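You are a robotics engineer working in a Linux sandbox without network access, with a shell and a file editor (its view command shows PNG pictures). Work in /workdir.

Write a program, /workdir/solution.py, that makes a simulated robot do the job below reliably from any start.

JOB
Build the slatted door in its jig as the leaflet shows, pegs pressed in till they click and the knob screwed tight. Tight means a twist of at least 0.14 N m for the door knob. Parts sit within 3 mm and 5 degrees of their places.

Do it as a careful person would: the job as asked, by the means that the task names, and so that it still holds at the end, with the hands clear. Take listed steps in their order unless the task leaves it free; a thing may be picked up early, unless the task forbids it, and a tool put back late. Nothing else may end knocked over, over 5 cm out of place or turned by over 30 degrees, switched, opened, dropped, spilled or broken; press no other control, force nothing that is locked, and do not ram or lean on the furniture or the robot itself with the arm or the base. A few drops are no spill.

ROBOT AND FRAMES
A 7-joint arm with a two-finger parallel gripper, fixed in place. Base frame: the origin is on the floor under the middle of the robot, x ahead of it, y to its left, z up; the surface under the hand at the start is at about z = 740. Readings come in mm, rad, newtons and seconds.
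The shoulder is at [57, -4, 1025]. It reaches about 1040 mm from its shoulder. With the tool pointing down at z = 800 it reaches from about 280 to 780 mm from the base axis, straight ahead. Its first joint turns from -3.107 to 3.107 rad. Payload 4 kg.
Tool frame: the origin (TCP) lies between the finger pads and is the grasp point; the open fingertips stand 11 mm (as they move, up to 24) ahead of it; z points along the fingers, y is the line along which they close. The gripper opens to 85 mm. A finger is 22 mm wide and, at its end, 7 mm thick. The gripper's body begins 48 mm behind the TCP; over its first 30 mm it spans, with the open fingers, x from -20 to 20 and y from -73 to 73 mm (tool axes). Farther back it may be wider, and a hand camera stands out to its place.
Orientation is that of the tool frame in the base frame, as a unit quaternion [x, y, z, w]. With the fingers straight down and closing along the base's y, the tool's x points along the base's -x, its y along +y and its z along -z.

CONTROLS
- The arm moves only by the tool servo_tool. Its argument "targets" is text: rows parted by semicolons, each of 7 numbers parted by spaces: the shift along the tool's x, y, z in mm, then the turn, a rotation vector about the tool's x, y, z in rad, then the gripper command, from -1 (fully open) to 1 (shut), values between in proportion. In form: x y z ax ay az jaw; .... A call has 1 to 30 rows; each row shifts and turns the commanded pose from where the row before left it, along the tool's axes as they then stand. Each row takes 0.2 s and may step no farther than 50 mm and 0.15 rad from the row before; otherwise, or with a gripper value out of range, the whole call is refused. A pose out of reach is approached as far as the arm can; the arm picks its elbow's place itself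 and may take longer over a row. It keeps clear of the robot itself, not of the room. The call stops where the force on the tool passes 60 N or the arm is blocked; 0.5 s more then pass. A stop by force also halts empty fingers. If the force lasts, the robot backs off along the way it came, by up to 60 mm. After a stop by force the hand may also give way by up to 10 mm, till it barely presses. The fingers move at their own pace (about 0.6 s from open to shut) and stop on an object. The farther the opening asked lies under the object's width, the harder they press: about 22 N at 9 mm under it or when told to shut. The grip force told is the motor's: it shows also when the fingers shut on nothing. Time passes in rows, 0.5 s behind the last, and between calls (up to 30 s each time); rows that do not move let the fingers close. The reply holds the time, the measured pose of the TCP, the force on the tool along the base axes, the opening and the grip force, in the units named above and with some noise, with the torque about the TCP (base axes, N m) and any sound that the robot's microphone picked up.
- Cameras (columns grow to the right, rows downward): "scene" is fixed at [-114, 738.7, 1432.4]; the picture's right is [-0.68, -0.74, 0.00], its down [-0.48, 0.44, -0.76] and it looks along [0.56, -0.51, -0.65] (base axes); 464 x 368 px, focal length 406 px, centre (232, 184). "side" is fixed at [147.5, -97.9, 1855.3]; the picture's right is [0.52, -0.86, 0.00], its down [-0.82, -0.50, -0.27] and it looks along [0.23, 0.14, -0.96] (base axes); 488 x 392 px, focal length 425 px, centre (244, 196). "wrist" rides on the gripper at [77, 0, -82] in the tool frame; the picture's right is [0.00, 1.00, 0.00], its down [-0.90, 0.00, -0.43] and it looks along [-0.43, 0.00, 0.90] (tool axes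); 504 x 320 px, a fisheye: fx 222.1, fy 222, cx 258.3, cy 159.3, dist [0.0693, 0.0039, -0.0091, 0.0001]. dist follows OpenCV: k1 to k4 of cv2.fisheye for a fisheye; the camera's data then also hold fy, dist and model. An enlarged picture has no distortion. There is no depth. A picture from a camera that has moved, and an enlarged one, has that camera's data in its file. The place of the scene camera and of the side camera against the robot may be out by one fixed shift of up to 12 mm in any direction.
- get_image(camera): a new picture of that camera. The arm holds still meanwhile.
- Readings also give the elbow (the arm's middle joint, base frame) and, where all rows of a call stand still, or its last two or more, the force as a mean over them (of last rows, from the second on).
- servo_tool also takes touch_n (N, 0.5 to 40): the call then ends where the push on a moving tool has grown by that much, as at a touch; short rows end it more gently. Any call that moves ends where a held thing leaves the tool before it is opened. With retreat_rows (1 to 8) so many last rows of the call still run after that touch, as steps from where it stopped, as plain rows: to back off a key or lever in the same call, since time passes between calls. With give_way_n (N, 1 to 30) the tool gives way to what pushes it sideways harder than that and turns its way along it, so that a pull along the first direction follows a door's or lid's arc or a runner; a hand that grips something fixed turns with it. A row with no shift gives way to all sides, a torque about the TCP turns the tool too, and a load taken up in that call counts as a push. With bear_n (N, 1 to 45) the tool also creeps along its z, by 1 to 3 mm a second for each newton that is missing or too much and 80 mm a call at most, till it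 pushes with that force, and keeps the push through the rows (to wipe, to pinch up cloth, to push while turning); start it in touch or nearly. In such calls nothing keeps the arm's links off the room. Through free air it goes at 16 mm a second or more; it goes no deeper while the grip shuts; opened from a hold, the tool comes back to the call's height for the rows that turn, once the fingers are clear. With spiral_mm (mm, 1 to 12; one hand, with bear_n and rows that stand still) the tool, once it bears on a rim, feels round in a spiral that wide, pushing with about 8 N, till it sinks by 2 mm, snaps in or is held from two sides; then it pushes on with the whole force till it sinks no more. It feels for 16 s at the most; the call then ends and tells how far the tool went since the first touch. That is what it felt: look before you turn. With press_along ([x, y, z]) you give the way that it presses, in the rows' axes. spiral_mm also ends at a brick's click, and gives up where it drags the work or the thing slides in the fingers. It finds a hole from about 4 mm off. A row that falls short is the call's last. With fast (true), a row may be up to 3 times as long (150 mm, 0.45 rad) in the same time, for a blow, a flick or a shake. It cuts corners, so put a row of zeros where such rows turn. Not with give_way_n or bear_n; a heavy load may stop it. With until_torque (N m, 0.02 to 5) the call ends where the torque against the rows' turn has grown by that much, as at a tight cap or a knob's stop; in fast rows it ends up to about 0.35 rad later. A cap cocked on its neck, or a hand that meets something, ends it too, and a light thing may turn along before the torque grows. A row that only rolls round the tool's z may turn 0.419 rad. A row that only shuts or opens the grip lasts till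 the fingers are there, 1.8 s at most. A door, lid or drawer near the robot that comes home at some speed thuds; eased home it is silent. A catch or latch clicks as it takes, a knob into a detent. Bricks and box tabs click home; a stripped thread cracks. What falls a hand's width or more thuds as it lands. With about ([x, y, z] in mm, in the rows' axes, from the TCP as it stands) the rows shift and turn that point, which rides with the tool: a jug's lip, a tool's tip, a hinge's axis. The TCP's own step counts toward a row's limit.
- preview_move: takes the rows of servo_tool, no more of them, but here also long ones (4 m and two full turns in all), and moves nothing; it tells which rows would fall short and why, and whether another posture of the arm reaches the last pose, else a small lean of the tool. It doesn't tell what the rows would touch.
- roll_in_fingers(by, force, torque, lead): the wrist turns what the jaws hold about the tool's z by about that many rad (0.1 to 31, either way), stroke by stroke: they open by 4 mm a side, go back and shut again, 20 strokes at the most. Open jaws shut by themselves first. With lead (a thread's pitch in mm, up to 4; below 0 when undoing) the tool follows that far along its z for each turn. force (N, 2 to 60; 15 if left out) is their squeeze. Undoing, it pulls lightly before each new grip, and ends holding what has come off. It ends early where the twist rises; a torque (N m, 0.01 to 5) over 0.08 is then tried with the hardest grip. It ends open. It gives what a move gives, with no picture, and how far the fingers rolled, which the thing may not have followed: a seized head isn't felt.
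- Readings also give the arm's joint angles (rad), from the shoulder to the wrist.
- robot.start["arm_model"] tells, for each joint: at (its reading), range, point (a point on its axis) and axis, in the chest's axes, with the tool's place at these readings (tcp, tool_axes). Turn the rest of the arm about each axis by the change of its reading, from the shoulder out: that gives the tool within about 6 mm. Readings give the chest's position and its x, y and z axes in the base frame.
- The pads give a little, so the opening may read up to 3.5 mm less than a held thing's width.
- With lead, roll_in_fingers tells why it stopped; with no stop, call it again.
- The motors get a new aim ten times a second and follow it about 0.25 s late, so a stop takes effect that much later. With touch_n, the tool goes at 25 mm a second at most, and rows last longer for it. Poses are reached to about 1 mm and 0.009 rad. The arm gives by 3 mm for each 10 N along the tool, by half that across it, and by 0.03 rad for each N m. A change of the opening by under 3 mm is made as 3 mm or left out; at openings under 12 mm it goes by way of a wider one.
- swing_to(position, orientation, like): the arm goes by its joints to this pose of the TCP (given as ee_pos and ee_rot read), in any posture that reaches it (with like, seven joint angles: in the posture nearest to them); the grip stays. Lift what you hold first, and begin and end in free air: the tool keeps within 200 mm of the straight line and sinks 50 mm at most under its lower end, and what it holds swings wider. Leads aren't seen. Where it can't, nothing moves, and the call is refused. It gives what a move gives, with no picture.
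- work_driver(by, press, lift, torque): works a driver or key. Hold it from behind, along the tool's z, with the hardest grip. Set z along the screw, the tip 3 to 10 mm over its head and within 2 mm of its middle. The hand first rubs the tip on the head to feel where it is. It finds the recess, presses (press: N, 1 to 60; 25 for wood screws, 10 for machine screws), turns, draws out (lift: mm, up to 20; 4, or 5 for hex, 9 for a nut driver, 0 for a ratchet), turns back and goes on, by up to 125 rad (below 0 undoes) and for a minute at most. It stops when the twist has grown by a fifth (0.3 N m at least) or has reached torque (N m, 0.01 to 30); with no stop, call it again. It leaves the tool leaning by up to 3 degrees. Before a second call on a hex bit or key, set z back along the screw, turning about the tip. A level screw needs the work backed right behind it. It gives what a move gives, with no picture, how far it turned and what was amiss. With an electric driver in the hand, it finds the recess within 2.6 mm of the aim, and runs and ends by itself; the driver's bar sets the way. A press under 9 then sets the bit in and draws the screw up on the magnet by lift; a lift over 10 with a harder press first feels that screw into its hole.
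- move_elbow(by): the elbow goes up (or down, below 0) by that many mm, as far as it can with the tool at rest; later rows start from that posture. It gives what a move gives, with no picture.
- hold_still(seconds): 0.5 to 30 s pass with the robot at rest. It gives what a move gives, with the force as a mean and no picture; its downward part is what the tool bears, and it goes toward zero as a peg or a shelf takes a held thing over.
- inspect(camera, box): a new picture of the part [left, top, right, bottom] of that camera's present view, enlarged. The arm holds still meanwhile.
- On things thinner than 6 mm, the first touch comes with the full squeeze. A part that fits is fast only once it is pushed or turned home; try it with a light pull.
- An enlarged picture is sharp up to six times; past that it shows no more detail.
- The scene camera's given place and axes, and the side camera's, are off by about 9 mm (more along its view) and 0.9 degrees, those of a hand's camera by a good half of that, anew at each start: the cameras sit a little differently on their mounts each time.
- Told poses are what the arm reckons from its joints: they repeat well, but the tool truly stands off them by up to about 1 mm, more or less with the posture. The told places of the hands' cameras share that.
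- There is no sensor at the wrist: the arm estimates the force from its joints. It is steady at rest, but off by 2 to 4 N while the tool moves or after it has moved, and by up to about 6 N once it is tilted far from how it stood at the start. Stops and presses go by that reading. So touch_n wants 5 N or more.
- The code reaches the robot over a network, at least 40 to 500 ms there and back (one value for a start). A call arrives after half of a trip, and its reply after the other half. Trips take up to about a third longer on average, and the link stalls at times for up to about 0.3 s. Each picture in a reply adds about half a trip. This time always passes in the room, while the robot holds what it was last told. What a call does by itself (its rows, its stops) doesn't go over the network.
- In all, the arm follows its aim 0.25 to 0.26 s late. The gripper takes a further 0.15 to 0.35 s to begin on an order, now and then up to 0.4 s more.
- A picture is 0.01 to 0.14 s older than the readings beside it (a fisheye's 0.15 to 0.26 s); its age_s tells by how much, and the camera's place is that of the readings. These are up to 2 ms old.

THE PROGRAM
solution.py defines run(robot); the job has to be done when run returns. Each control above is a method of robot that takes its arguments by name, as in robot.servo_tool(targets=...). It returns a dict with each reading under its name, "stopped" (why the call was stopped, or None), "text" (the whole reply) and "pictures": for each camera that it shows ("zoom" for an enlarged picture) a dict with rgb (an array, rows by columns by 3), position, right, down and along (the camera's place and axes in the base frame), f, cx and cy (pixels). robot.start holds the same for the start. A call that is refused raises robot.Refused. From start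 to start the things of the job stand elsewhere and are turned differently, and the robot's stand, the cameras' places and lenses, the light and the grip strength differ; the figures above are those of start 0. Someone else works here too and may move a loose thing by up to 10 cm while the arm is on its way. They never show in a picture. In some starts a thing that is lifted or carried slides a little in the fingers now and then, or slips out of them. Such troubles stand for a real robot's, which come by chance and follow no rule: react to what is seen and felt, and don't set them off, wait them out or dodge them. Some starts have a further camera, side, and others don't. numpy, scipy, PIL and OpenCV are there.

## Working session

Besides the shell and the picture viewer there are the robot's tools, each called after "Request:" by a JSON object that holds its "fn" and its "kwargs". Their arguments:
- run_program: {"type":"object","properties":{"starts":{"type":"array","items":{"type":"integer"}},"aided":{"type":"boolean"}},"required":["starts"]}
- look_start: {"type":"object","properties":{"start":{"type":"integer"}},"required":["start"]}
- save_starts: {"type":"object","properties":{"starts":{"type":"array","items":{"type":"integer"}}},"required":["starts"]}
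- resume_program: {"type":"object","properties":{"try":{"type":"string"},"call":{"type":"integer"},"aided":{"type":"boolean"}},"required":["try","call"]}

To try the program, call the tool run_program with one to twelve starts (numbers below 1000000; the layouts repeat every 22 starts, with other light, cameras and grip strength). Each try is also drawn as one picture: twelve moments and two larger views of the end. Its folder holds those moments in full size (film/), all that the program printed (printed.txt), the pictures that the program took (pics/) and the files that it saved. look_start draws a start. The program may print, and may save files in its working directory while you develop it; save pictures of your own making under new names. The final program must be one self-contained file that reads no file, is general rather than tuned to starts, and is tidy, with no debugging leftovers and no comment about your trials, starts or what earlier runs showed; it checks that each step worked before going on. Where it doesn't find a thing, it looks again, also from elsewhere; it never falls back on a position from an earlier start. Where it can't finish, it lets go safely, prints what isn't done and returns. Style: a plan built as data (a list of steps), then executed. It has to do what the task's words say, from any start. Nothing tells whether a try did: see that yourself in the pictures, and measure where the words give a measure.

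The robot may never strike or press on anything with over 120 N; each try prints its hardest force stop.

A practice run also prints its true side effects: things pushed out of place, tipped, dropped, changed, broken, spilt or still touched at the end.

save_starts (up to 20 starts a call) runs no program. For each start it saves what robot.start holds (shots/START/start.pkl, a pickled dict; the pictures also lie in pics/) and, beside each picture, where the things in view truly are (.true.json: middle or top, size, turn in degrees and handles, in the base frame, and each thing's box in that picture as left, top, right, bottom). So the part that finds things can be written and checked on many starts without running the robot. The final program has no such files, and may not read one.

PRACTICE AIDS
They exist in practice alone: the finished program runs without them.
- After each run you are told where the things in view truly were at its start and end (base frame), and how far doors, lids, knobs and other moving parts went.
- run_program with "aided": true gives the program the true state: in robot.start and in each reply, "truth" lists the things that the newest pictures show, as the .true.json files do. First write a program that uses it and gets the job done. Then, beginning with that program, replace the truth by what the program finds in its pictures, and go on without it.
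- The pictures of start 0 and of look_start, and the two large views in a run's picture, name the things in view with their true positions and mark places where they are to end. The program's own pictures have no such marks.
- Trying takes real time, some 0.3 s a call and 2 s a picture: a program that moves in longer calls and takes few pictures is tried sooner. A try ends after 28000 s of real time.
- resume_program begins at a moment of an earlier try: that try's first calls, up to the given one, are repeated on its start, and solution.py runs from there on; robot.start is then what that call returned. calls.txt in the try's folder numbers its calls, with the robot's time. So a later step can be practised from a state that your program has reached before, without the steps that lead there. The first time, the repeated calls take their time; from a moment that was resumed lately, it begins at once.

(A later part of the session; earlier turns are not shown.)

```bash
cd /workdir && cat dev/src/e_arm.py
```

```text
# ---------------------------------------------------------------- the arm

SHOULDER = np.array([60.0, 0.0, 1025.0])
UPPER_ARM, FOREARM, WRIST_TO_TOOL = 420.8, 314.4, 309.5
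DOWN = turn(y=np.pi)
WIDE_OPEN = 85.2
COLUMN = Body(Shape([lathe(((0, 75), (420, 75)), sides=12)], spacing=40.0), shift(SHOULDER[0], 0, TABLE))


class Trouble(Exception):
    """Something did not go as meant; the step may be tried again, after a new look for the part in doubt."""

    def __init__(self, words, doubted=None):
        super().__init__(words)
        self.doubted = doubted


def bearing_of(point):
    return np.arctan2(*(point - SHOULDER)[1::-1])


def posture(pose):
    """The joint angles that reach the pose with the elbow straight up."""
    wrist = pose[:3, 3] - WRIST_TO_TOOL * pose[:3, 2] - SHOULDER
    swivel = np.arctan2(wrist[1], wrist[0])
    elbow = np.arccos(np.clip((wrist @ wrist - UPPER_ARM ** 2 - FOREARM ** 2) / (2 * UPPER_ARM * FOREARM), -1, 1))
    lift = np.arctan2(np.hypot(*wrist[:2]), wrist[2])
    lift -= np.arctan2(FOREARM * np.sin(elbow), UPPER_ARM + FOREARM * np.cos(elbow))
    rest = turn(y=-lift - elbow) @ turn(z=-swivel) @ pose
    return np.array([swivel, lift, 0, elbow, -np.arctan2(rest[1, 2], rest[0, 2]),
                     np.arccos(rest[2, 2].clip(-1, 1)), -np.arctan2(-rest[2, 1], rest[2, 0])])


def leeway(pose):
    """How far the pose keeps the joints from their stops and the wrist from lining up."""
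    q = posture(pose)
    return min(q[3] - 0.3, 2.47 - q[3], 2.5 - abs(q[4]), q[5] - 0.25, 1.97 - q[5], 2.75 - abs(q[6]))


def stance(pose):
    """A pose as reach, bearing and height from the shoulder's axis, two leans and a spin."""
    x, y = pose[:2, 3] - SHOULDER[:2]
    local = turn(z=-np.arctan2(y, x)) @ pose
    axis = np.cross(-UP, local[:3, 2])
    lean = unit(axis) * np.arctan2(np.linalg.norm(axis), -local[2, 2])
    near = posture(pose)[6] + np.pi
    spin = near + wrap(heading(turn(*-lean) @ local @ DOWN) - near)
    return np.array([np.hypot(x, y), np.arctan2(y, x), pose[2, 3], lean[0], lean[1], spin])


def from_stance(values):
    reach, bearing, z, sideways, inward, spin = values
    return flat(*SHOULDER[:2], z, bearing) @ shift(reach) @ turn(sideways, inward) @ turn(z=spin) @ DOWN


def sweep(stances, step=36.0):
    """Poses, a row apart, along a way through the stances that starts and ends gently."""
    path = []
    for a, b in zip(stances, stances[1:]):
        probes = [from_stance(a + (b - a) * share) for share in np.linspace(0, 1, 5)]
        rows = max(max(gap / step, angle / 0.125) for gap, angle in map(apart, probes, probes[1:])) * 4
        if rows > 0.01:
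            path += [from_stance(a + (b - a) * share) for share in eased(rows)]
    return path


def eased(rows):
    steps = np.r_[0.5, np.ones(max(0, int(np.ceil(rows)) - 1)), 0.5]
    return steps.cumsum() / steps.sum()


def straight(a, b, step):
    gap, angle = apart(a, b)
    return [between(a, b, share) for share in eased(max(gap / step, angle / min(0.125, 0.012 * step)))]


def clearance(poses, opening, things, load=None, enough=25.0):
    """The least gap that the arm, and a load in its hand, keeps from the things and the table."""
    poses = np.array(poses)
    movers = [(hand_shape(round(opening)), poses)] + ([(load.shape, poses @ load.pose)] if load else [])
    least = enough
    for shape, places in movers:
        points = (shape.outline @ places[:, :3, :3].transpose(0, 2, 1) + places[:, None, :3, 3]).reshape(-1, 3)
        least = min(least, points[:, 2].min() - TABLE)
        low = points[points[:, 2] < TABLE + 70 + enough]
        for thing in (*things, COLUMN):
            tall = thing.shape.radius > 220
            local = carry(inverse(thing.pose), points if tall else low)
            local = local[((local > thing.shape.low - enough) & (local < thing.shape.high + enough)).all(1)]
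            if len(local):
                into = np.linalg.inv(places) @ thing.pose
                corners = thing.shape.corners @ into[:, :3, :3].transpose(0, 2, 1) + into[:, None, :3, 3]
                least = min(least, thing.shape.gap(local).min(), shape.gap(corners).min())
    forearms = np.vstack([np.linspace(elbow_for(pose), carry(pose, -WRIST_TO_TOOL * UP), 10) for pose in poses[::2]])
    gaps = [thing.shape.gap(carry(inverse(thing.pose), forearms)).min() - 65 for thing in things if thing.shape is LEAFLET]
    return min([least, *gaps])


def elbow_for(pose):
    swivel, lift = posture(pose)[:2]
    return SHOULDER + carry(turn(z=swivel) @ turn(y=lift), UPPER_ARM * UP)


def plan_way(start, goal, opening, things, load=None):
    """The lowest way from one pose to another that keeps clear of the things."""
    a, b = stance(start), stance(goal)
    wanted = min(18.0, 0.8 * clearance([start, goal], opening, things, load))
    ways = []
    for rise, reach in sorted(product((0, 35, 80, 150, 240, 330), (900, 560, 450, 350)), key=lambda w: w[0] - w[1] / 3):
        high = [np.r_[end[:2], max(a[2], b[2]) + rise, end[3:]] for end in (a, b)]
        drawn = [np.r_[np.clip(end[0], 330, reach), end[1:3], 0, 0, end[5]] for end in high]
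        for vias in ([[], high] if reach == 900 else [[high[0], *drawn, high[1]], drawn]):
            path = sweep([a, *vias, b]) or [goal]
            joints = np.array([posture(pose) for pose in (start, *path)])
            if min(map(leeway, path)) > min(leeway(start), leeway(goal), 0) - 0.08 and abs(np.diff(joints, axis=0)).max() < 0.75:
                gap = clearance(path, opening, things, load)
                if gap >= wanted:
                    return path
                ways.append((gap, path))
    gap, path = max(ways, key=lambda way: way[0], default=(0, None))
    if gap < min(3.0, wanted / 2) or path is None:
        raise Trouble("no clear way")
    return path


class Arm:
    """Sends the tool along paths of poses, and keeps track of the pose that it was last told."""

    def __init__(self, robot):
        self.robot, self.jaw, self.heard = robot, -1.0, ""
        self.read(robot.start)
        self.aim = self.pose

    def read(self, reply):
        self.pose = frame(reply["ee_pos"], Rotation.from_quat(reply["ee_rot"]).as_matrix())
        self.opening = reply["grip_width"]
        self.force = np.array(reply["ft_force"])  # dev
        self.joints, self.elbow = np.array(reply["joint angles"]), np.array(reply["elbow"])
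        self.stopped, self.text = reply.get("stopped"), reply.get("text", "")
        self.heard += self.text

    def follow(self, path, **options):
        """Runs the path and tells whether it came to its end."""
        for first in range(0, len(path), 30):
            part = path[first:first + 30]
            rows = [[*to_motion(inverse(a) @ b), self.jaw] for a, b in zip([self.aim, *part], part)]
            self.read(self.robot.servo_tool(targets=";".join(" ".join(f"{v:.5f}" for v in row) for row in rows), **options))
            gap, angle = apart(self.pose, part[-1])
            if self.stopped or "bear_n" in options or gap > 20 or angle > 0.1:
                self.aim = self.pose
                return False
            self.aim = part[-1]
        return True

    def move(self, path):
        """Runs a path through free air, and comes to rest."""
        if not self.follow([*path, path[-1]]):
            raise Trouble(f"the arm stopped short ({self.stopped})")
        self.aim = between(self.aim, self.pose, 0.5)

    def journey(self, path):
        """Runs a long path in legs, after each of which the elbow is put back up."""
        turned = abs(np.diff([posture(pose)[[0, 6]] for pose in (self.aim, *path)], axis=0)).sum(1).cumsum()
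        legs = 1 + int(turned[-1] / 2.4)
        ends = [0, *np.searchsorted(turned, turned[-1] * np.arange(1, legs) / legs), len(path)]
        for first, last in zip(ends, ends[1:]):
            if last > first:
                self.move(path[first:last])
                self.lift_elbow()

    def lift_elbow(self):
        if np.linalg.norm(self.elbow - elbow_for(self.pose)) > 110:
            self.read(self.robot.move_elbow(by=200))
            self.aim = self.pose
            log("elbow", self.joints, posture(self.pose))

    @property
    def wound_up(self):
        """Whether the joints stand quite otherwise than the ways are planned for."""
        return abs(self.joints - posture(self.pose))[[0, 2, 4, 6]].max() > 2.0

    def line(self, goal, step=20.0):
        self.move(straight(self.aim, goal, step))

    def feel(self, goal, step, force):
        """Moves toward the goal until the tool is pushed back; tells whether it got there."""
        return self.follow(straight(self.aim, goal, step), touch_n=force)

    def set_jaw(self, opening):
        """The opening that the fingers take with the next rows."""
        self.jaw = float(np.clip(1 - 2 * opening / WIDE_OPEN, -1, 1))

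    def grip(self, opening):
        self.set_jaw(opening)
        self.follow([self.aim] * 2)

    def swing(self, goal):
        self.read(self.robot.swing_to(position=goal[:3, 3].tolist(), like=posture(goal).tolist(),
                                      orientation=Rotation.from_matrix(goal[:3, :3]).as_quat().tolist()))
        self.aim = self.pose
```

```bash
cd /workdir && cat dev/src/f_bench.py
```

```text
# ---------------------------------------------------------------- what is where

STOCK = [JIG, LEAFLET, BLOCK, KNOB_STILE, HINGE_STILE, NARROW_RAIL, WIDE_RAIL, STRIP, STRIP] + [SLAT] * 7
SMALL_STOCK = [PEG] * 4 + [KNOB]
SLIDES = [shift(x, 0, z) @ turn(y=pitch) for x, z, pitch in (
    (0, 0, 0), (0, 5, 0), (0, 12, 0), (0, 0, 0.15), (0, 0, -0.15), (7, 0, 0), (-7, 0, 0), (0, 0, 0.3), (0, 0, -0.3))]
SURVEY_BOX, NEAR_BOX = [110, 0, 406, 290], [98, 0, 418, 320]
BEARINGS = np.linspace(1.35, -1.35, 6)
FAR, NEAR = (500, 1100, -0.44), (420, 1020, 0.0)  # the reach, height and lean from which the table is looked over
HAUNTS = [carry(flat(*SHOULDER[:2], TABLE, bearing), (reach, 0, 0))
          for reach, count in ((370, 7), (630, 11)) for bearing in np.linspace(-1.65, 1.65, count)]


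def lookout(bearing, reach, height, lean):
    return from_stance([reach, bearing, height, 0, lean, np.pi])


def overlooking(point, spin):
    """The tool's pose, spun from its usual heading, in which the camera looks straight down on the point."""
    return flat(*point[:2], TABLE + 250, bearing_of(point) + np.pi + spin) @ DOWN @ turn(y=0.44) @ shift(-34, 0, 0)


def viewpoints(point, mount, things):
    """Up to three poses of the tool, far apart, in which the camera looks at the point from above."""
    options, poses = [], []
    for tilt, side, spin in product((0.42, 0.21, 0.63), ANY_TURN, (0, -0.8, 0.8)):
        axes = turn(z=bearing_of(point) + side) @ turn(y=tilt) @ turn(z=spin - side - np.pi / 2) @ turn(x=np.pi)
        pose = frame(point) @ axes @ shift(0, 45, -290) @ inverse(mount)
        joints = posture(pose)
        if leeway(pose) > 0.1:
            options.append((min(leeway(pose), 0.4) + min(joints[1], 0.4) - 0.15 * abs(joints[6]) - abs(tilt - 0.42), pose))
    for _, pose in sorted(options, key=lambda option: -option[0]):
        wide = all(np.linalg.norm((pose @ mount - other @ mount)[:2, 3]) > 150 for other in poses)
        if wide and len(poses) < 3 and clearance([pose], WIDE_OPEN, things) > 20:
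            poses.append(pose)
    return sorted(poses, key=lambda pose: posture(pose)[6])


def edge_on(load):
    """Whether the load is a slat held by its faces, of which the camera sees too little to tell how it has slid."""
    return load.shape is SLAT and abs(load.pose[1, 1]) > 0.9


class Bench:
    """The things on the table as the wrist camera has shown them."""

    def __init__(self, robot, arm):
        self.robot, self.arm, self.things, self.load = robot, arm, [], None
        self.fisheye = robot.start["pictures"]["wrist"]
        self.told_mount = inverse(arm.pose) @ self.camera_pose(self.fisheye)
        self.lens = Lens(self.told_mount)
        self.drift, self.room = np.eye(4), None
        self.awaited = {}  # the seat that is being filled, under its part's shape
        self.phantoms = []  # poses in which a fallen part seemed to lie, but did not
        self.lenience = 0.0  # grows with each fruitless look for a part

    @staticmethod
    def camera_pose(picture):
        axes = np.array([picture[name] for name in ("right", "down", "along")]).T
        return frame(picture["position"], Rotation.from_matrix(axes).as_matrix())

    def all(self, shape, built=None):
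        return [thing for thing in self.things if thing.shape is shape and built in (None, thing.built)]

    @property
    def jig(self):
        return self.all(JIG)[0]

    @property
    def standing(self):
        return [thing for thing in self.things if not thing.held]

    def picture(self, region=NEAR_BOX):
        picture = self.robot.inspect(camera="wrist", box=region)["pictures"]["zoom"]
        tool = frame(self.arm.pose[:3, 3], (self.camera_pose(picture) @ inverse(self.told_mount))[:3, :3])
        opening = self.load.width if self.load else self.arm.opening
        return View(picture, tool, Body(hand_shape(round(opening, 1)), np.eye(4), FIXED, held=True), self.lens)

    def close_up(self, point, size):
        """A picture of so many mm round a point."""
        seen = carry(inverse(self.arm.pose @ self.lens.mount), point)
        angle = np.arctan2(np.hypot(*seen[:2]), seen[2])
        angle *= 1 + sum(k * angle ** (2 * n + 2) for n, k in enumerate(self.fisheye["dist"]))
        pixel = unit(seen[:2]) * angle * self.fisheye["f"] + (self.fisheye["cx"], self.fisheye["cy"])
        half = min(size / 2 / np.linalg.norm(seen) * self.fisheye["f"], 150)
        pixel = pixel.clip(half, np.array(self.fisheye["rgb"].shape[1::-1]) - half)
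        return self.picture([int(v) for v in (*(pixel - half), *(pixel + half))])

    def travel(self, goal):
        arm = self.arm
        opening = self.load.width if self.load else max(arm.opening, WIDE_OPEN * (1 - arm.jaw) / 2)
        if arm.wound_up:
            log("unwind", arm.joints, posture(arm.pose))
            arm.follow(plan_way(arm.aim, lookout(bearing_of(arm.aim[:3, 3]), 450, 1120, 0), opening, self.standing, self.load))
            arm.swing(lookout(bearing_of(arm.aim[:3, 3]), 450, 1120, 0))
        arm.journey(plan_way(arm.aim, goal, opening, self.standing, self.load))

    def overview(self, poses):
        """Pictures of the table from those poses of the tool."""
        views = []
        for pose in poses:
            self.travel(pose)
            views.append(self.picture(SURVEY_BOX))
        return views

    def lookouts(self, stand):
        """Poses that overlook the table from one end to the other, beginning on the side where the hand is."""
        return [lookout(bearing, *stand) for bearing in BEARINGS * (1 if self.arm.pose[1, 3] > 0 else -1)]

    def look_round(self, point):
        """Pictures of the place round a point, from several sides."""
        reach = np.clip(np.hypot(*(point - SHOULDER)[:2]), 290, 720)
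        point = carry(flat(*SHOULDER[:2], TABLE + 25, bearing_of(point)), (reach, 0, 0))
        views = []
        for pose in viewpoints(point, self.lens.mount, self.standing):
            try:
                self.travel(pose)
            except Trouble:
                if self.arm.stopped:
                    raise
            if alike(self.arm.pose, pose, 80, 0.3):
                views.append(self.close_up(point, 340))
        return views

    def calibrate(self, views, reaches):
        """Fits the camera's place on the tool, together with the fingers and the things."""
        for view in views:
            view.hand = views[0].hand
        fit(views, [*self.things, views[0].hand], reaches=reaches, calibrate=True)

    def find_fingers(self, views):
        """Finds the camera's place on the tool from the fingers alone, setting out from ever farther guesses."""
        rated = []
        for guess in sorted(box(*[np.linspace(-11, 11, 5)] * 2, np.linspace(-16, 16, 5)), key=np.linalg.norm):
            self.lens.mount, views[0].hand.pose = self.told_mount @ frame(guess), np.eye(4)
            self.calibrate(views, (12, 8, 4, 2, 1))
            rated.append((np.mean([view.agreement(view.hand, ())[0] for view in views]), self.lens.mount))
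            if rated[-1][0] > 0.88:
                break
        share, self.lens.mount = max(rated, key=lambda pair: pair[0])
        log("fingers", len(rated), share, mo(inverse(self.told_mount) @ self.lens.mount))
        if share < 0.7:
            raise Trouble("the fingers are not to be made out")

    def survey(self):
        """Looks over the whole table, calibrates the camera and finds the things."""
        arm, self.things = self.arm, []
        arm.line(shift(z=max(0.0, 1130 - arm.pose[2, 3])) @ arm.aim, 30)
        poses = self.lookouts(FAR)
        arm.swing(raised(poses[0], 30))
        views = self.overview(poses)
        self.find_fingers(views)
        self.things = find(views, STOCK, [], 2.5)
        self.calibrate(views, (6, 3, 1.5, 1))
        self.complete(views)
        if self.missing():
            views += self.overview(self.lookouts(NEAR))
            self.complete(views)
        if not self.all(JIG):
            raise Trouble("the jig is not to be seen")
        self.orient_jig(views)
        spins = (-np.pi / 2, np.pi / 2)[::1 if arm.pose[1, 3] < 0 else -1]
        views += self.overview([overlooking(self.jig.centre, spin) for spin in spins])
        self.calibrate(views, (3, 1.5, 1))
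        self.complete(views)
        self.jig.pose = flat(*self.jig.pose[:2, 3], TABLE + JIG_FLOOR, heading(self.jig.pose))
        self.jig.built = True
        self.room = ConvexHull(np.vstack([carry(thing.pose, thing.shape.corners)[:, :2] for thing in self.things])).equations

    def missing(self, stock=STOCK + SMALL_STOCK):
        framed = FRAME_PLACES if self.all(FRAME) else ()
        return [shape for shape in dict.fromkeys(stock) if shape not in framed
                for _ in range(stock.count(shape) - len(self.all(shape)))]

    def complete(self, views, least=0.6):
        """Adds the things that are still missing, where the views show them at rest."""
        for stock in (STOCK, SMALL_STOCK):
            self.things += find(views, self.missing(stock), self.things, least=least)
        slats = self.all(SLAT, built=False)
        if len(slats) == 7 and not self.all(RACK):
            middle = np.mean([slat.centre for slat in slats], axis=0)
            self.things.append(Body(RACK, flat(*middle[:2], TABLE, heading(slats[0].pose) + np.pi / 2)))

    def gather(self, views):
        """Adds the parts that are still missing, however they lie, from views far apart."""
        for shape in dict.fromkeys(self.missing()) if len(views) > 1 else ():
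            while shape in HANDLING and shape in self.missing():
                pose = self.whereabouts(views, shape)
                if pose is None:
                    break
                body = Body(shape, pose, STRAYED)
                body.fallen, body.tone = True, ANY_TONE if shape in HEADS else shape.tone
                self.things.append(body)

    def whereabouts(self, views, shape):
        """The pose of one more part of this shape, in its seat or anywhere else in the views; or None."""
        if shape in self.awaited:
            score, pose = in_seat(views, shape, self.awaited[shape], self.things)
            log("seated", NAMES[shape], "%.2f" % score, mo(inverse(self.awaited[shape]) @ pose))
            if score > 0.7 and not any(alike(pose, thing.pose, 12, np.inf) for thing in self.all(shape)):
                return pose
        rated = [(score - 0.15 * sum(alike(body.pose, pose, 12, np.inf) for pose in self.phantoms), body)
                 for score, body in find_fallen(views, shape, self.things)]
        log("fallen", NAMES[shape], [v.n for v in views], *["%.2f %s up %s" % (r, b.centre, b.pose[2, :3]) for r, b in sorted(rated, key=lambda p: -p[0])[:2]])
        score, body = max(rated, key=lambda pair: pair[0], default=(0.0, None))
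        if score + self.lenience < (0.68 if shape in HEADS else 0.75):
            return None
        if shape is KNOB and body.pose[2, 2] > 0.994:
            body.pose = frame(body.centre - shape.middle)
        height = carry(body.pose, shape.corners)[:, 2].min() - TABLE
        return raised(body.pose, -height if abs(height) < 2.5 else 0)

    def search(self, shape, point):
        """Looks for a missing part round the point, then over the whole table, and then from near everywhere."""
        self.arm.set_jaw(WIDE_OPEN)
        wanted = len(self.all(shape)) + 1
        haunts = [haunt for haunt in HAUNTS if (self.room[:, :2] @ haunt[:2] + self.room[:, 2] < 120).all()]
        for place in (point, None, *sorted(haunts, key=lambda haunt: np.linalg.norm(haunt - point))):
            views = self.overview(self.lookouts(FAR)) if place is None else self.look_round(place)
            if place is not None:
                self.gather(views)
            before = len(self.things)
            for body in [thing for thing in self.things if not thing.built and thing.shape is not RACK]:
                self.confirm(views, body)
            shifted = len(self.things) < before
            self.complete(views, 0.85)
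            if place is not None and shifted:
                self.gather(views)
            log("search", [v.n for v in views], "missing", [NAMES[s] for s in self.missing()])
            if len(self.all(shape)) >= wanted:
                self.lenience = 0.0
                return
            self.lenience = min(self.lenience + 0.03, 0.15)

    def lose(self, body):
        """Forgets where a part is, and searches for it."""
        point = carry(body.at(self.arm.pose), body.shape.middle)
        self.things.remove(body)
        self.load = None
        self.search(body.shape, point)

    def confirm(self, views, body):
        """Follows a loose thing that has shifted a little, and forgets one that the views contradict."""
        trial, others = body.double(), [thing for thing in self.things if thing is not body]
        if sum(view.agreement(trial, others)[1] > 0.6 * fully_seen(body.shape) for view in views) > 1:
            fit(views, [trial], others, (4, 2, 1))
            shares, counts = np.array([view.agreement(trial, others, 1.0) for view in views]).T
            log("confirm", NAMES[body.shape], shares, counts, mo(inverse(body.pose) @ trial.pose))
            if shares @ counts > 0.55 * counts.sum():
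                body.pose = trial.pose
            else:
                self.things.remove(body)

    def orient_jig(self, views):
        """Turns the jig's frame so that the red fence is on its knob side."""
        def redness(y):
            points = carry(self.jig.pose, [(x, y, FENCE) for x in np.linspace(-135, 135, 28)])
            values = []
            for view in views:
                pixels = view.pixels(points)
                columns, rows = pixels[view.inside(pixels)].astype(int).T
                values += list(view.toned(WALNUT)[rows, columns])
            return np.percentile(values or [0], 75)

        if redness(120) > redness(-120):
            self.jig.pose = self.jig.pose @ turn(z=np.pi)

    def join_frame(self):
        """From now on the stiles and rails are taken as one rigid thing."""
        self.things = [thing for thing in self.things if thing.shape not in FRAME_PLACES]
        self.things.append(Body(FRAME, None))
        self.things[-1].settle(self.jig.pose)

    def spot(self, body):
        """Looks at a loose part from near; tells whether it lies about where it was."""
        view = self.close_up(body.centre, 2 * body.shape.radius + 70)
        trial = body.double()
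        others = [thing for thing in self.things if thing is not body]
        fit([view], [trial], others, (5, 2.5, 1.2, 0.7))
        share = view.agreement(trial, others)[0]
        log("spot", NAMES[body.shape], view.n, "%.2f/%d" % view.agreement(trial, others), mo(inverse(body.pose) @ trial.pose))
        if share < (0.35 if body.fallen and alike(trial.pose, body.pose, 2.5, 0.15) else 0.6):
            found = [] if body.fallen else find([view], [body.shape], others, least=0.8)
            if not found:
                return False
            trial = found[0]
        body.pose, self.drift = trial.pose, view.told @ inverse(view.tool)
        return True

    def gauge_door(self, view):
        """Fits the door's frame to the view, and notes how the arm's reckoning differs from the bench's here."""
        parts = [part for shape in (FRAME, *FRAME_PLACES) for part in self.all(shape, built=True)]
        before = [p.pose for p in parts]  # dev
        fit([view], parts, self.things, (4, 2, 1, 0.6))
        self.drift = view.told @ inverse(view.tool)
        log("door", view.n, "drift", mo(inverse(view.tool) @ view.told), *["%s %.2f/%d %s" % (NAMES[p.shape][:4], *view.agreement(p, self.things), (inverse(b) @ p.pose)[:3, 3]) for p, b in zip(parts, before) if view.agreement(p, self.things)[1]])

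    def gauge_load(self, view):
        """Finds how the held part sits between the pads; that it has slid or swivelled has to show clearly."""
        body = self.load
        others = [thing for thing in self.things if thing is not body]
        pads = shift(z=tip_length(body.width) - 6)

        def tried(slid, play, reaches):
            trial = Body(body.shape, pads @ slid @ inverse(pads) @ body.pose, play, held=True)
            trial.tone = ANY_TONE if body.shape in HEADS else body.tone
            fit([view], [trial], others, reaches)
            return view.agreement(trial, others, 0.5)[0], trial.pose

        share, pose = tried(np.eye(4), GRIPPED, (2, 1.2, 0.8))
        best = max(share + 0.08, 0.6 if body.shape in HEADS else 0.8)
        shares = [share]  # dev
        for slid in () if edge_on(body) else SLIDES:
            share, other = tried(slid, SLID, (5, 2.5, 1.2, 0.8)) if best < 0.9 else (0.0, None)
            shares.append(share)  # dev
            if share > best:
                best, pose = share, other
        log("held", view.n, np.array([x for x in shares if x]), mo(inverse(pads) @ pose @ inverse(body.pose) @ pads))
        body.pose = pose
```

```bash
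cd /workdir && cat dev/src/a_geom.py dev/src/b_shapes.py
```

```text
"""Builds the slatted door in its jig.

Every thing on the table has a model made of convex pieces.  The wrist camera is calibrated against
the fingers and the parts, and the models are fitted to the edges in its pictures.  The same models
tell which grips and ways are clear.  The job itself is the list PLAN near the end of this file.
Lengths are in mm, angles in rad and forces in N.
"""
from collections import namedtuple
from functools import lru_cache
from itertools import cycle, product

import cv2
import numpy as np
from scipy.spatial import ConvexHull
from scipy.spatial.transform import Rotation

# ---------------------------------------------------------------- geometry

UP = np.array([0.0, 0.0, 1.0])
TABLE = 740.0
HALF_TURNS, ANY_TURN = (0, np.pi), np.arange(12) * np.pi / 6


def unit(v):
    return v / np.maximum(np.linalg.norm(v, axis=-1, keepdims=True), 1e-9)


def dot(a, b):
    return (a * b).sum(-1)


def wrap(angle):
    return (angle + np.pi) % (2 * np.pi) - np.pi


def frame(position=(0, 0, 0), axes=np.eye(3)):
    pose = np.eye(4)
    pose[:3, :3], pose[:3, 3] = axes, position
    return pose


def shift(x=0.0, y=0.0, z=0.0):
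    return frame((x, y, z))


def turn(x=0.0, y=0.0, z=0.0):
    return frame(axes=Rotation.from_rotvec([x, y, z]).as_matrix())


def inverse(pose):
    return frame(-pose[:3, :3].T @ pose[:3, 3], pose[:3, :3].T)


def carry(pose, points):
    return np.asarray(points, float) @ pose[:3, :3].T + pose[:3, 3]


def to_pose(motion):
    return shift(*motion[:3]) @ turn(*motion[3:])


def to_motion(pose):
    return np.r_[pose[:3, 3], Rotation.from_matrix(pose[:3, :3]).as_rotvec()]


def apart(a, b):
    """The distance and the angle between two poses."""
    motion = to_motion(inverse(a) @ b)
    return np.linalg.norm(motion[:3]), np.linalg.norm(motion[3:])


def alike(a, b, distance, angle):
    return bool(np.less(apart(a, b), (distance, angle)).all())


def between(a, b, share):
    return a @ to_pose(to_motion(inverse(a) @ b) * share)


def heading(pose):
    return np.arctan2(pose[1, 0], pose[0, 0])


def flat(x, y, z, yaw):
    return shift(x, y, z) @ turn(z=yaw)


def raised(pose, by):
    return shift(z=by) @ pose


# ---------------------------------------------------------------- models of the things

# Mixes of red, green and blue in which a thing is brighter than what lies around it.
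PALE, BROWN, WALNUT, DARK = (0.5, 0.5, 0), (1.3, -0.9, 0), (1.2, -1.2, 0), (-0.35, -0.45, -0.2)
RUDDY, ANY_TONE = "the ratio of red to green", "any change of colour"


def box(xs, ys, zs):
    return np.array(list(product(xs, ys, zs)), float)


def lathe(profile, at=(0, 0, 0), sides=24):
    """A solid round the z axis, from pairs of height and radius."""
    angles = np.arange(sides) * 2 * np.pi / sides
    return np.array([(r * np.cos(a), r * np.sin(a), z) for z, r in profile for a in angles]) + at


def dome(z, radius, height):
    return [(z + height * (1 - share ** 2), radius * share) for share in (1, 0.85, 0.68, 0.5, 0.3, 0.1)]


class Shape:
    """Convex pieces, with samples along their edges; plain pieces only hide and obstruct."""

    def __init__(self, pieces, plain=(), holes=(), tone=PALE, spacing=3.0, rest=np.eye(4)):
        self.pieces, self.plain, self.tone, self.rest = pieces, plain, tone, rest
        hulls = [ConvexHull(piece) for piece in (*pieces, *plain)]
        planes = [np.unique(hull.equations.round(5), axis=0) for hull in hulls]
        self.planes = np.vstack(planes)
        self.firsts = np.cumsum([0] + [len(p) for p in planes[:-1]])
        self.corners = np.vstack([hull.points[hull.vertices] for hull in hulls])
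        self.low, self.high = self.corners.min(0), self.corners.max(0)
        self.middle, self.radius = (self.low + self.high) / 2, np.linalg.norm(self.high - self.low) / 2
        edges = [self.open_edges(hull, spacing) for hull in hulls]
        outline, _, first, second = np.vstack(edges).transpose(1, 0, 2)
        cell = np.where(np.linalg.norm(outline, axis=1, keepdims=True) < 60, 4, 12)
        sparse = np.unique(np.c_[outline // cell, cell], axis=0, return_index=True)[1]
        self.outline, self.core = outline[sparse], (outline - 3 * unit(first + second))[sparse]
        self.edges = np.vstack(edges[:len(pieces)] + [self.rim(*hole) for hole in holes])

    def open_edges(self, hull, spacing):
        """Rows of point, direction and the two face normals, where no other piece covers the edge."""
        rows = []
        for i, k in product(range(len(hull.simplices)), range(3)):
            j = hull.neighbors[i, k]
            first, second = hull.equations[[i, j], :3]
            if j > i and first @ second < 0.9999:
                a, b = hull.points[np.delete(hull.simplices[i], k)]
                count = max(1, round(np.linalg.norm(b - a) / spacing))
                rows += [(a + (b - a) * (n + 0.5) / count, unit(b - a), first, second) for n in range(count)]
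        rows = np.array(rows)
        points, _, first, second = rows.transpose(1, 0, 2)
        for face, other in ((first, second), (second, first)):
            rows[self.gap(points + 0.1 * face - 0.2 * self.outward(face, other)) < 0, 1] = 0
        return rows[rows[:, 1].any(1)]

    @staticmethod
    def rim(x, y, z, radius):
        """The edge between a hole's chamfer and its bore."""
        angles = np.arange(20) * np.pi / 10
        out = np.c_[np.cos(angles), np.sin(angles), 0 * angles]
        return np.stack([(x, y, z - 1.2) + radius * out, np.cross(UP, out), unit(UP - 0.5 * out), -out], 1)

    @staticmethod
    def outward(face, other):
        """The direction in a face that leads out over its edge with the other face."""
        return unit(other - dot(face, other)[:, None] * face)

    def gap(self, points):
        """How far the points lie outside the shape, at the least."""
        heights = points @ self.planes[:, :3].T + self.planes[:, 3]
        return np.maximum.reduceat(heights, self.firsts, axis=-1).min(-1)

    def hides(self, eye, points):
        start = self.planes[:, :3] @ eye + self.planes[:, 3]
        rise = (points - eye) @ self.planes[:, :3].T + 1e-9
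        meet = -start / rise
        enter = np.maximum.reduceat(np.where(rise < 0, meet, 0), self.firsts, axis=1)
        leave = np.minimum.reduceat(np.where(rise > 0, meet, 1), self.firsts, axis=1)
        return ((enter > 0) & (enter < np.minimum(leave, 1))).any(1)


# The door's frame has x along the stiles, y from the knob side to the hinge side and z up from the jig's floor.
THICKNESS = 30.0
STILE_Y, NARROW_X, WIDE_X = 87.0, -121.0, 116.0
MIDDLE_X, SLAT_PITCH, SLAT_Z, SLANT = -5.0, 26.15, 17.5, np.radians(50)
PIN_X, PIN_Y, STUD_Y = 66.0, 10.0, -12.0
JIG_FLOOR, FENCE, RACK_FLOOR = 12.0, 10.0, 8.0


def stile_shape(side):
    """A stile with its grooves toward side * y."""
    def groove(k, z):
        return MIDDLE_X + k * SLAT_PITCH + (z - SLAT_Z) / np.tan(SLANT)

    half = 3.5 / np.sin(SLANT)
    teeth = [np.array([(x, side * y, z) for y in (14, 22) for z in (7, THICKNESS)
                       for x in (groove(k, z) + half if k > -4 else -101, groove(k + 1, z) - half if k < 3 else 91)])
             for k in range(-4, 4)]
    body = [box((-101, 91), (-22 * side, 14 * side), (7, THICKNESS)), box((-101, 91), (-22, 22), (0, 7)),
            box((-141, -101), (-22, 22), (0, 15)), box((91, 141), (-22, 22), (0, 15))]
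    metal = [lathe(((30, 2.6), (39, 2.6)), (MIDDLE_X + x, side * PIN_Y, 0), 6) for x in (-PIN_X, PIN_X)]
    if side > 0:
        metal.append(lathe(((30, 3.2), (41, 3.2)), (MIDDLE_X, STUD_Y, 0), 6))
    else:
        metal += [box(xs, (22, 28), (14, 31.5)) for xs in ((-85, -45), (44, 84))]
    return Shape(body + teeth, metal, [(x, 0, 15, 5.2) for x in (NARROW_X, WIDE_X)])


def rail_shape(width):
    ys = (-width / 2, width / 2)
    return Shape([box((-109, 109), ys, (15, THICKNESS)), box((-64.7, 64.7), ys, (0, 15))],
                 holes=[(x, 0, THICKNESS, 5.2) for x in (-STILE_Y, STILE_Y)])


def jig_shape():
    fences = [box((142 * s, 158.4 * s), (-130, 130), (0, FENCE)) for s in (-1, 1)]
    fences += [box((-142, 142), (110 * s, 130 * s), (0, FENCE)) for s in (-1, 1)]
    board, panel = box((-158.4, 158.4), (-130, 130), (-JIG_FLOOR, 0)), box((-99.5, 89.5), (-63.5, 63.5), (0, 4))
    return Shape(fences, [board, panel], tone=BROWN, spacing=4.0, rest=shift(z=JIG_FLOOR))


def joined(places):
    """One shape from several, each at its place."""
    return Shape([carry(pose, piece) for shape, pose in places.items() for piece in shape.pieces],
                 [carry(pose, piece) for shape, pose in places.items() for piece in shape.plain])


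@lru_cache(maxsize=None)
def hand_shape(opening):
    """The gripper in the tool's frame, its bulky parts with a margin; the pads' facings are matched."""
    inner, tip = opening / 2, tip_length(opening)
    outline = ((11, 37.5), (11, 6), (10.2, 3.4), (8.2, 1.2), (5.5, 0.5))
    facings, links = [], []
    for s in (-1, 1):
        facings.append(np.vstack([box((-x, x), (s * inner, s * (inner + 1.4)), (tip - back,)) for x, back in outline]))
        links.append(np.vstack([box((-x, x), (s * (inner + 1.6), s * (inner + 7)), (tip - back,)) for x, back in outline]))
        links.append(np.vstack([box((-7.5, 7.5), (s * (inner + 7), s * (inner + out)), (tip - back,))
                                for back, out in ((6, 9), (10, 13), (34, 15))]))
        links.append(np.vstack([box((-14, 14), (s * (inner + 5), s * (inner + 20)), (tip - 34,)),
                                box((-19.5, 19.5), (s * (inner + 1), s * (inner + 34)), (tip - 48,)),
                                box((-19.5, 19.5), (s * 10, s * max(66, inner + 31)), (-60, -85))]))
    palm = [box((-20, 20), (-40, 40), (-48, -80)), lathe(((-68, 42), (-150, 46)), sides=12)]
    wrist = lathe(((-150, 52), (-360, 56)), sides=12)
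    fittings = [carry(shift(83, 0, -94) @ turn(y=-0.44), box(*[(-19, 19)] * 3)), box((35, 80), (-14, 14), (-98, -138)),
                box((35, 84), (-52, 52), (-138, -188)), box((-62, -35), (-26, 26), (-112, -160))]
    return Shape(facings, links + palm + [wrist] + fittings, tone=DARK, spacing=1.5)


def tip_length(opening):
    """How far the fingertips stand ahead of the tool's origin."""
    return np.sqrt(57.5 ** 2 - (opening / 2 - 5.6) ** 2) - 33.0


KNOB_STILE, HINGE_STILE = stile_shape(1), stile_shape(-1)
NARROW_RAIL, WIDE_RAIL = rail_shape(40), rail_shape(50)
SLAT = Shape([box((-72.5, 72.5), (-3, 3), (-14, 14))], spacing=2.0, rest=shift(z=RACK_FLOOR + 14))
STRIP = Shape([box((-95, 95), (-12, 12), (0, 10))], holes=[(x, 0, 10, 2.8) for x in (-PIN_X, PIN_X)])
# A peg's origin is the middle of its head's round wall, and its z runs from the tip to the head.
PEG = Shape([lathe(((-4, 8.8), (4, 8.8), (6.6, 5.7))), lathe(((-29.6, 3), (-26.3, 5), (-4, 5)))],
            tone=WALNUT, spacing=1.5, rest=shift(z=9.35) @ turn(y=np.radians(-80.3)))
KNOB = Shape([lathe(((0, 9), (16, 9))), lathe([(16, 15), *dome(25, 15, 3.5)])], tone=WALNUT, spacing=1.5)
BLOCK = Shape([box((-46.5, 46.5), (-41, 41), (0, 20))], holes=[(x, y, 20, 5.2) for x in (-24, 24) for y in (-22, 22)])
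RACK = Shape([box((-122, 122), (-41, 41), (0, 18))], tone=BROWN)
LEAFLET = Shape([np.array([(x, y, z) for x in (-211, 211) for y, z in ((0, 0), (151, 260), (195, 0))])], spacing=8.0)
JIG = jig_shape()
FRAME_PLACES = {KNOB_STILE: shift(y=-STILE_Y), HINGE_STILE: shift(y=STILE_Y),
                NARROW_RAIL: flat(NARROW_X, 0, 0, np.pi / 2), WIDE_RAIL: flat(WIDE_X, 0, 0, -np.pi / 2)}
FRAME = joined(FRAME_PLACES)

# How freely a fit may move a body: along three axes and about them.
FIXED = (1e-3, 1e-3, 1e-3, 1e-5, 1e-5, 1e-5)
SEATED = (0.7, 0.7, 0.1, 0.0007, 0.0007, 0.004)
RESTING = (20, 20, 0.5, 0.002, 0.002, 0.2)
STRAYED = (20, 20, 0.7, 0.01, 0.01, 0.2)
TUMBLED = (20, 20, 20, 0.4, 0.4, 0.4)
GRIPPED = (1.0, 0.4, 0.7, 0.004, 0.01, 0.004)
SLID = (10, 0.4, 6, 0.004, 0.2, 0.004)


class Body:
    """A thing, its pose (in the tool's frame while it is held) and its play along and about the guiding axes."""

    def __init__(self, shape, pose, play=RESTING, held=False, guide=np.eye(3)):
        self.shape, self.pose, self.tone, self.guide = shape, pose, shape.tone, guide
        self.play, self.held, self.built, self.fallen, self.width = play, held, False, False, None

    def at(self, tool):
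        return tool @ self.pose if self.held else self.pose

    def double(self):
        """A like body, to try a fit on."""
        other = Body(self.shape, self.pose, self.play)
        other.tone = self.tone
        return other

    def settle(self, pose):
        """From now on the body counts as built in, with little play about this pose."""
        self.pose, self.built, self.fallen, self.play = pose, True, False, SEATED

    @property
    def centre(self):
        return carry(self.pose, self.shape.middle)
```

```bash
cd /workdir && cat dev/t_res.py; cat dev/t_drop.py | head -50; sed -n 88,104p runs/029_start53/calls.txt; cat dev/x_base.py | head -40
```

```text
def _from_view(robot,path,start):
    d=_pk.load(open(path,'rb'));st=_pk.load(open(start,'rb'))
    class R0: pass
    r0=R0();r0.start=st;a0=Arm(r0);n=Bench(r0,a0)
    b=Builder.__new__(Builder);b.robot=n.robot=robot;b.arm=n.arm=Arm(robot);b.bench=n;b.choice=b.origin=None;n.lens=Lens(d['mount'])
    for nm,pose,held,built,tone,play in d['things']:
        t=Body(globals()[nm],pose,play,held);t.built=built;t.tone=ANY_TONE if tone==ANY_TONE else tone;n.things.append(t)
    d0=_pk.load(open(path[:-7]+'008.pkl','rb'))
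    b.vacated=[p for nm,pose,*_ in d0['things'] if globals()[nm] in FRAME_PLACES for p in carry(pose,[(x,0,0) for x in (-70,0,70)])]
    n.room=ConvexHull(np.vstack([carry(pose,globals()[nm].corners)[:,:2] for nm,pose,*_ in d0['things']])).equations
    return b
def run(robot):
    cv2.setNumThreads(1)
    robot=_Count(robot)
    b=_from_view(robot,'/workdir/runs/024_start36/view058.pkl','/workdir/shots/36/start.pkl')
    print(b.carry_out(PLAN[8]));b.withdraw()
def _drop(b,robot,step,rng,recs):
    bench,arm=b.bench,b.arm
    b.fetch(step);body=bench.load;how=HANDLING[step.shape]
    goal=b.seat(step)@lead(body.shape,*how.way[0])@inverse(body.pose)
    path=plan_way(arm.aim,goal,body.width,bench.standing,body)
    u=rng.random();f=rng.uniform(0,.2) if u<.2 else rng.uniform(.2,.7) if u<.45 else rng.uniform(.65,1.0)
    if step.shape is KNOB: f=min(f,.8)
    k=max(1,int(f*len(path))-1)
    if k>1: arm.follow(path[:k-1])
    arm.set_jaw(min(85,body.width+30));arm.follow((path+[path[-1]]*3)[k-1:k+2])
    drop=arm.pose@body.pose;bench.things.remove(body);bench.load=None
    arm.follow([arm.aim]*4);arm.set_jaw(85);arm.line(raised(arm.aim,max(0,TABLE+150-arm.pose[2,3])),14)
    p=np.r_[carry(drop,body.shape.middle)[:2],TABLE+25];views=[];tr=[]
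    for pose in viewpoints(p,bench.lens.mount,bench.standing):
        bench.travel(pose);views.append(bench.close_up(p,320).n);tr.append(robot.truth)
    recs.append(dict(shape=NAMES[body.shape],drop=drop,f=f,views=views,truth=tr));_pk.dump(recs,open('drops.pkl','wb'));log('DROP',NAMES[body.shape],f,p,views)
def run(robot):
    cv2.setNumThreads(1)
    seed=int(robot.start['pictures']['scene']['rgb'][::7,::7].astype(int).sum());rng=np.random.default_rng(seed)
    robot=_Count(robot);b=Builder(robot);b.bench.survey();log('survey',len(b.bench.things),pp(b.bench.jig.pose))
    kind=rng.choice(3,p=[.3,.3,.4]);recs=[];print('kind',kind,len(b.bench.things))
    P=PLAN
    todo=[[(0,1),(1,0),(2,0),(4,0),(3,0),(6,0),(18,0)],
          [(0,1),(1,1),(2,1),(3,1),(4,0),(5,0),(7,0),(8,1),(9,0),(12,0),(14,0),(18,0)],
          [(0,1),(1,1),(2,1),(3,1),(8,1),(9,1),(10,1),(11,1),(12,0),(13,0),(14,0),(16,0),(17,0),(18,0)]][kind]
    for i,build in todo:
        step=P[i]
        if kind==0 and step.base is not JIG: step=step._replace(base=JIG,place=FRAME_PLACES.get(step.base,np.eye(4))@step.place)
        log('STEP',i,build,'call',robot.n)
        try:
            if build: step.action(b,step)
            else: _drop(b,robot,step,rng,recs)
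        except Exception as e:
            print(step.name,repr(e)[:80])
            try:
                b.arm.follow([b.arm.aim]*2)
                if b.bench.load: b.bench.things.remove(b.bench.load);b.bench.load=None
                b.arm.grip(min(85,b.arm.opening+8));b.arm.line(raised(b.arm.aim,max(0,TABLE+150-b.arm.pose[2,3])),14)
            except Exception as e: print(repr(e)[:80]);break
    print('END',len(recs),'real %.0f'%(_tm.time()-_T0))
88 237.3 s servo_tool
89 237.6 s inspect
90 240.0 s servo_tool
91 242.3 s servo_tool
92 244.4 s servo_tool
93 246.6 s servo_tool
94 248.3 s servo_tool
95 249.6 s servo_tool
96 251.2 s servo_tool
97 253.6 s servo_tool
98 254.0 s inspect
99 256.4 s servo_tool
100 256.7 s inspect
101 259.1 s servo_tool
102 259.4 s inspect
103 282.0 s servo_tool
104 282.4 s inspect
import numpy as np, cv2, pickle, time
from scipy.spatial.transform import Rotation
np.set_printoptions(precision=2,suppress=True,linewidth=200)
def rot(v): return Rotation.from_rotvec(v).as_matrix()
def rotvec(m): return Rotation.from_matrix(m).as_rotvec()
def rz(a): return rot([0,0,a])
def frame(p=(0,0,0),r=np.eye(3)):
    t=np.eye(4);t[:3,:3]=r;t[:3,3]=p;return t
DOWN=np.diag([-1.,1,-1])
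SH=np.array([60.,0,1025])
def stance(T,near=np.pi):
    p=T[:3,3]-SH;az=np.arctan2(p[1],p[0]);R=rz(-az)@T[:3,:3]
    ax=np.cross([0,0,-1],R[:,2]);n=np.linalg.norm(ax)
    lean=ax/max(n,1e-9)*np.arctan2(n,-R[2,2])
    M=rot(-lean)@R@DOWN
    spin=np.arctan2(M[1,0],M[0,0]);spin=near+(spin-near+np.pi)%(2*np.pi)-np.pi
    return np.array([np.hypot(p[0],p[1]),az,T[2,3],lean[0],lean[1],spin])
def unstance(s):
    r,az,z,a,b,spin=s
    return frame([SH[0]+r*np.cos(az),r*np.sin(az),z],rz(az)@rot([a,b,0])@rz(spin)@DOWN)
def posture(T):
    w=T[:3,3]-309.5*T[:3,2]-SH;d=np.linalg.norm(w);a,b=420.8,314.4
    q1=np.arctan2(w[1],w[0]);q4=np.arccos(np.clip((d*d-a*a-b*b)/(2*a*b),-1,1))
    q2=np.arctan2(np.hypot(w[0],w[1]),w[2])-np.arctan2(b*np.sin(q4),a+b*np.cos(q4))
    M=rot([0,-q2-q4,0])@rz(-q1)@T[:3,:3]@rz(np.pi)
    e=Rotation.from_matrix(M).as_euler('ZYZ')
    return np.array([q1,q2,0,q4,-e[0],e[1],-e[2]])
class Arm:
    def __init__(s,robot):
        s.r=robot;s.take(robot.start);s.jaw=-1;s.pics=[]
    def take(s,r):
        s.s=r;s.T=frame(r['ee_pos'],Rotation.from_quat(r['ee_rot']).as_matrix());s.q=np.array(r['joint angles']);return r
    def send(s,path,jaw=None,**kw):
        if jaw is not None:s.jaw=jaw
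        rows=[];a=s.T
        for b in path:
            d=np.linalg.inv(a)@b;a=b
            rows.append(' '.join('%.4f'%v for v in [*d[:3,3],*rotvec(d[:3,:3]),s.jaw]))
        for i in range(0,len(rows),30):
            s.take(s.r.servo_tool(targets=';'.join(rows[i:i+30]),**kw))
```

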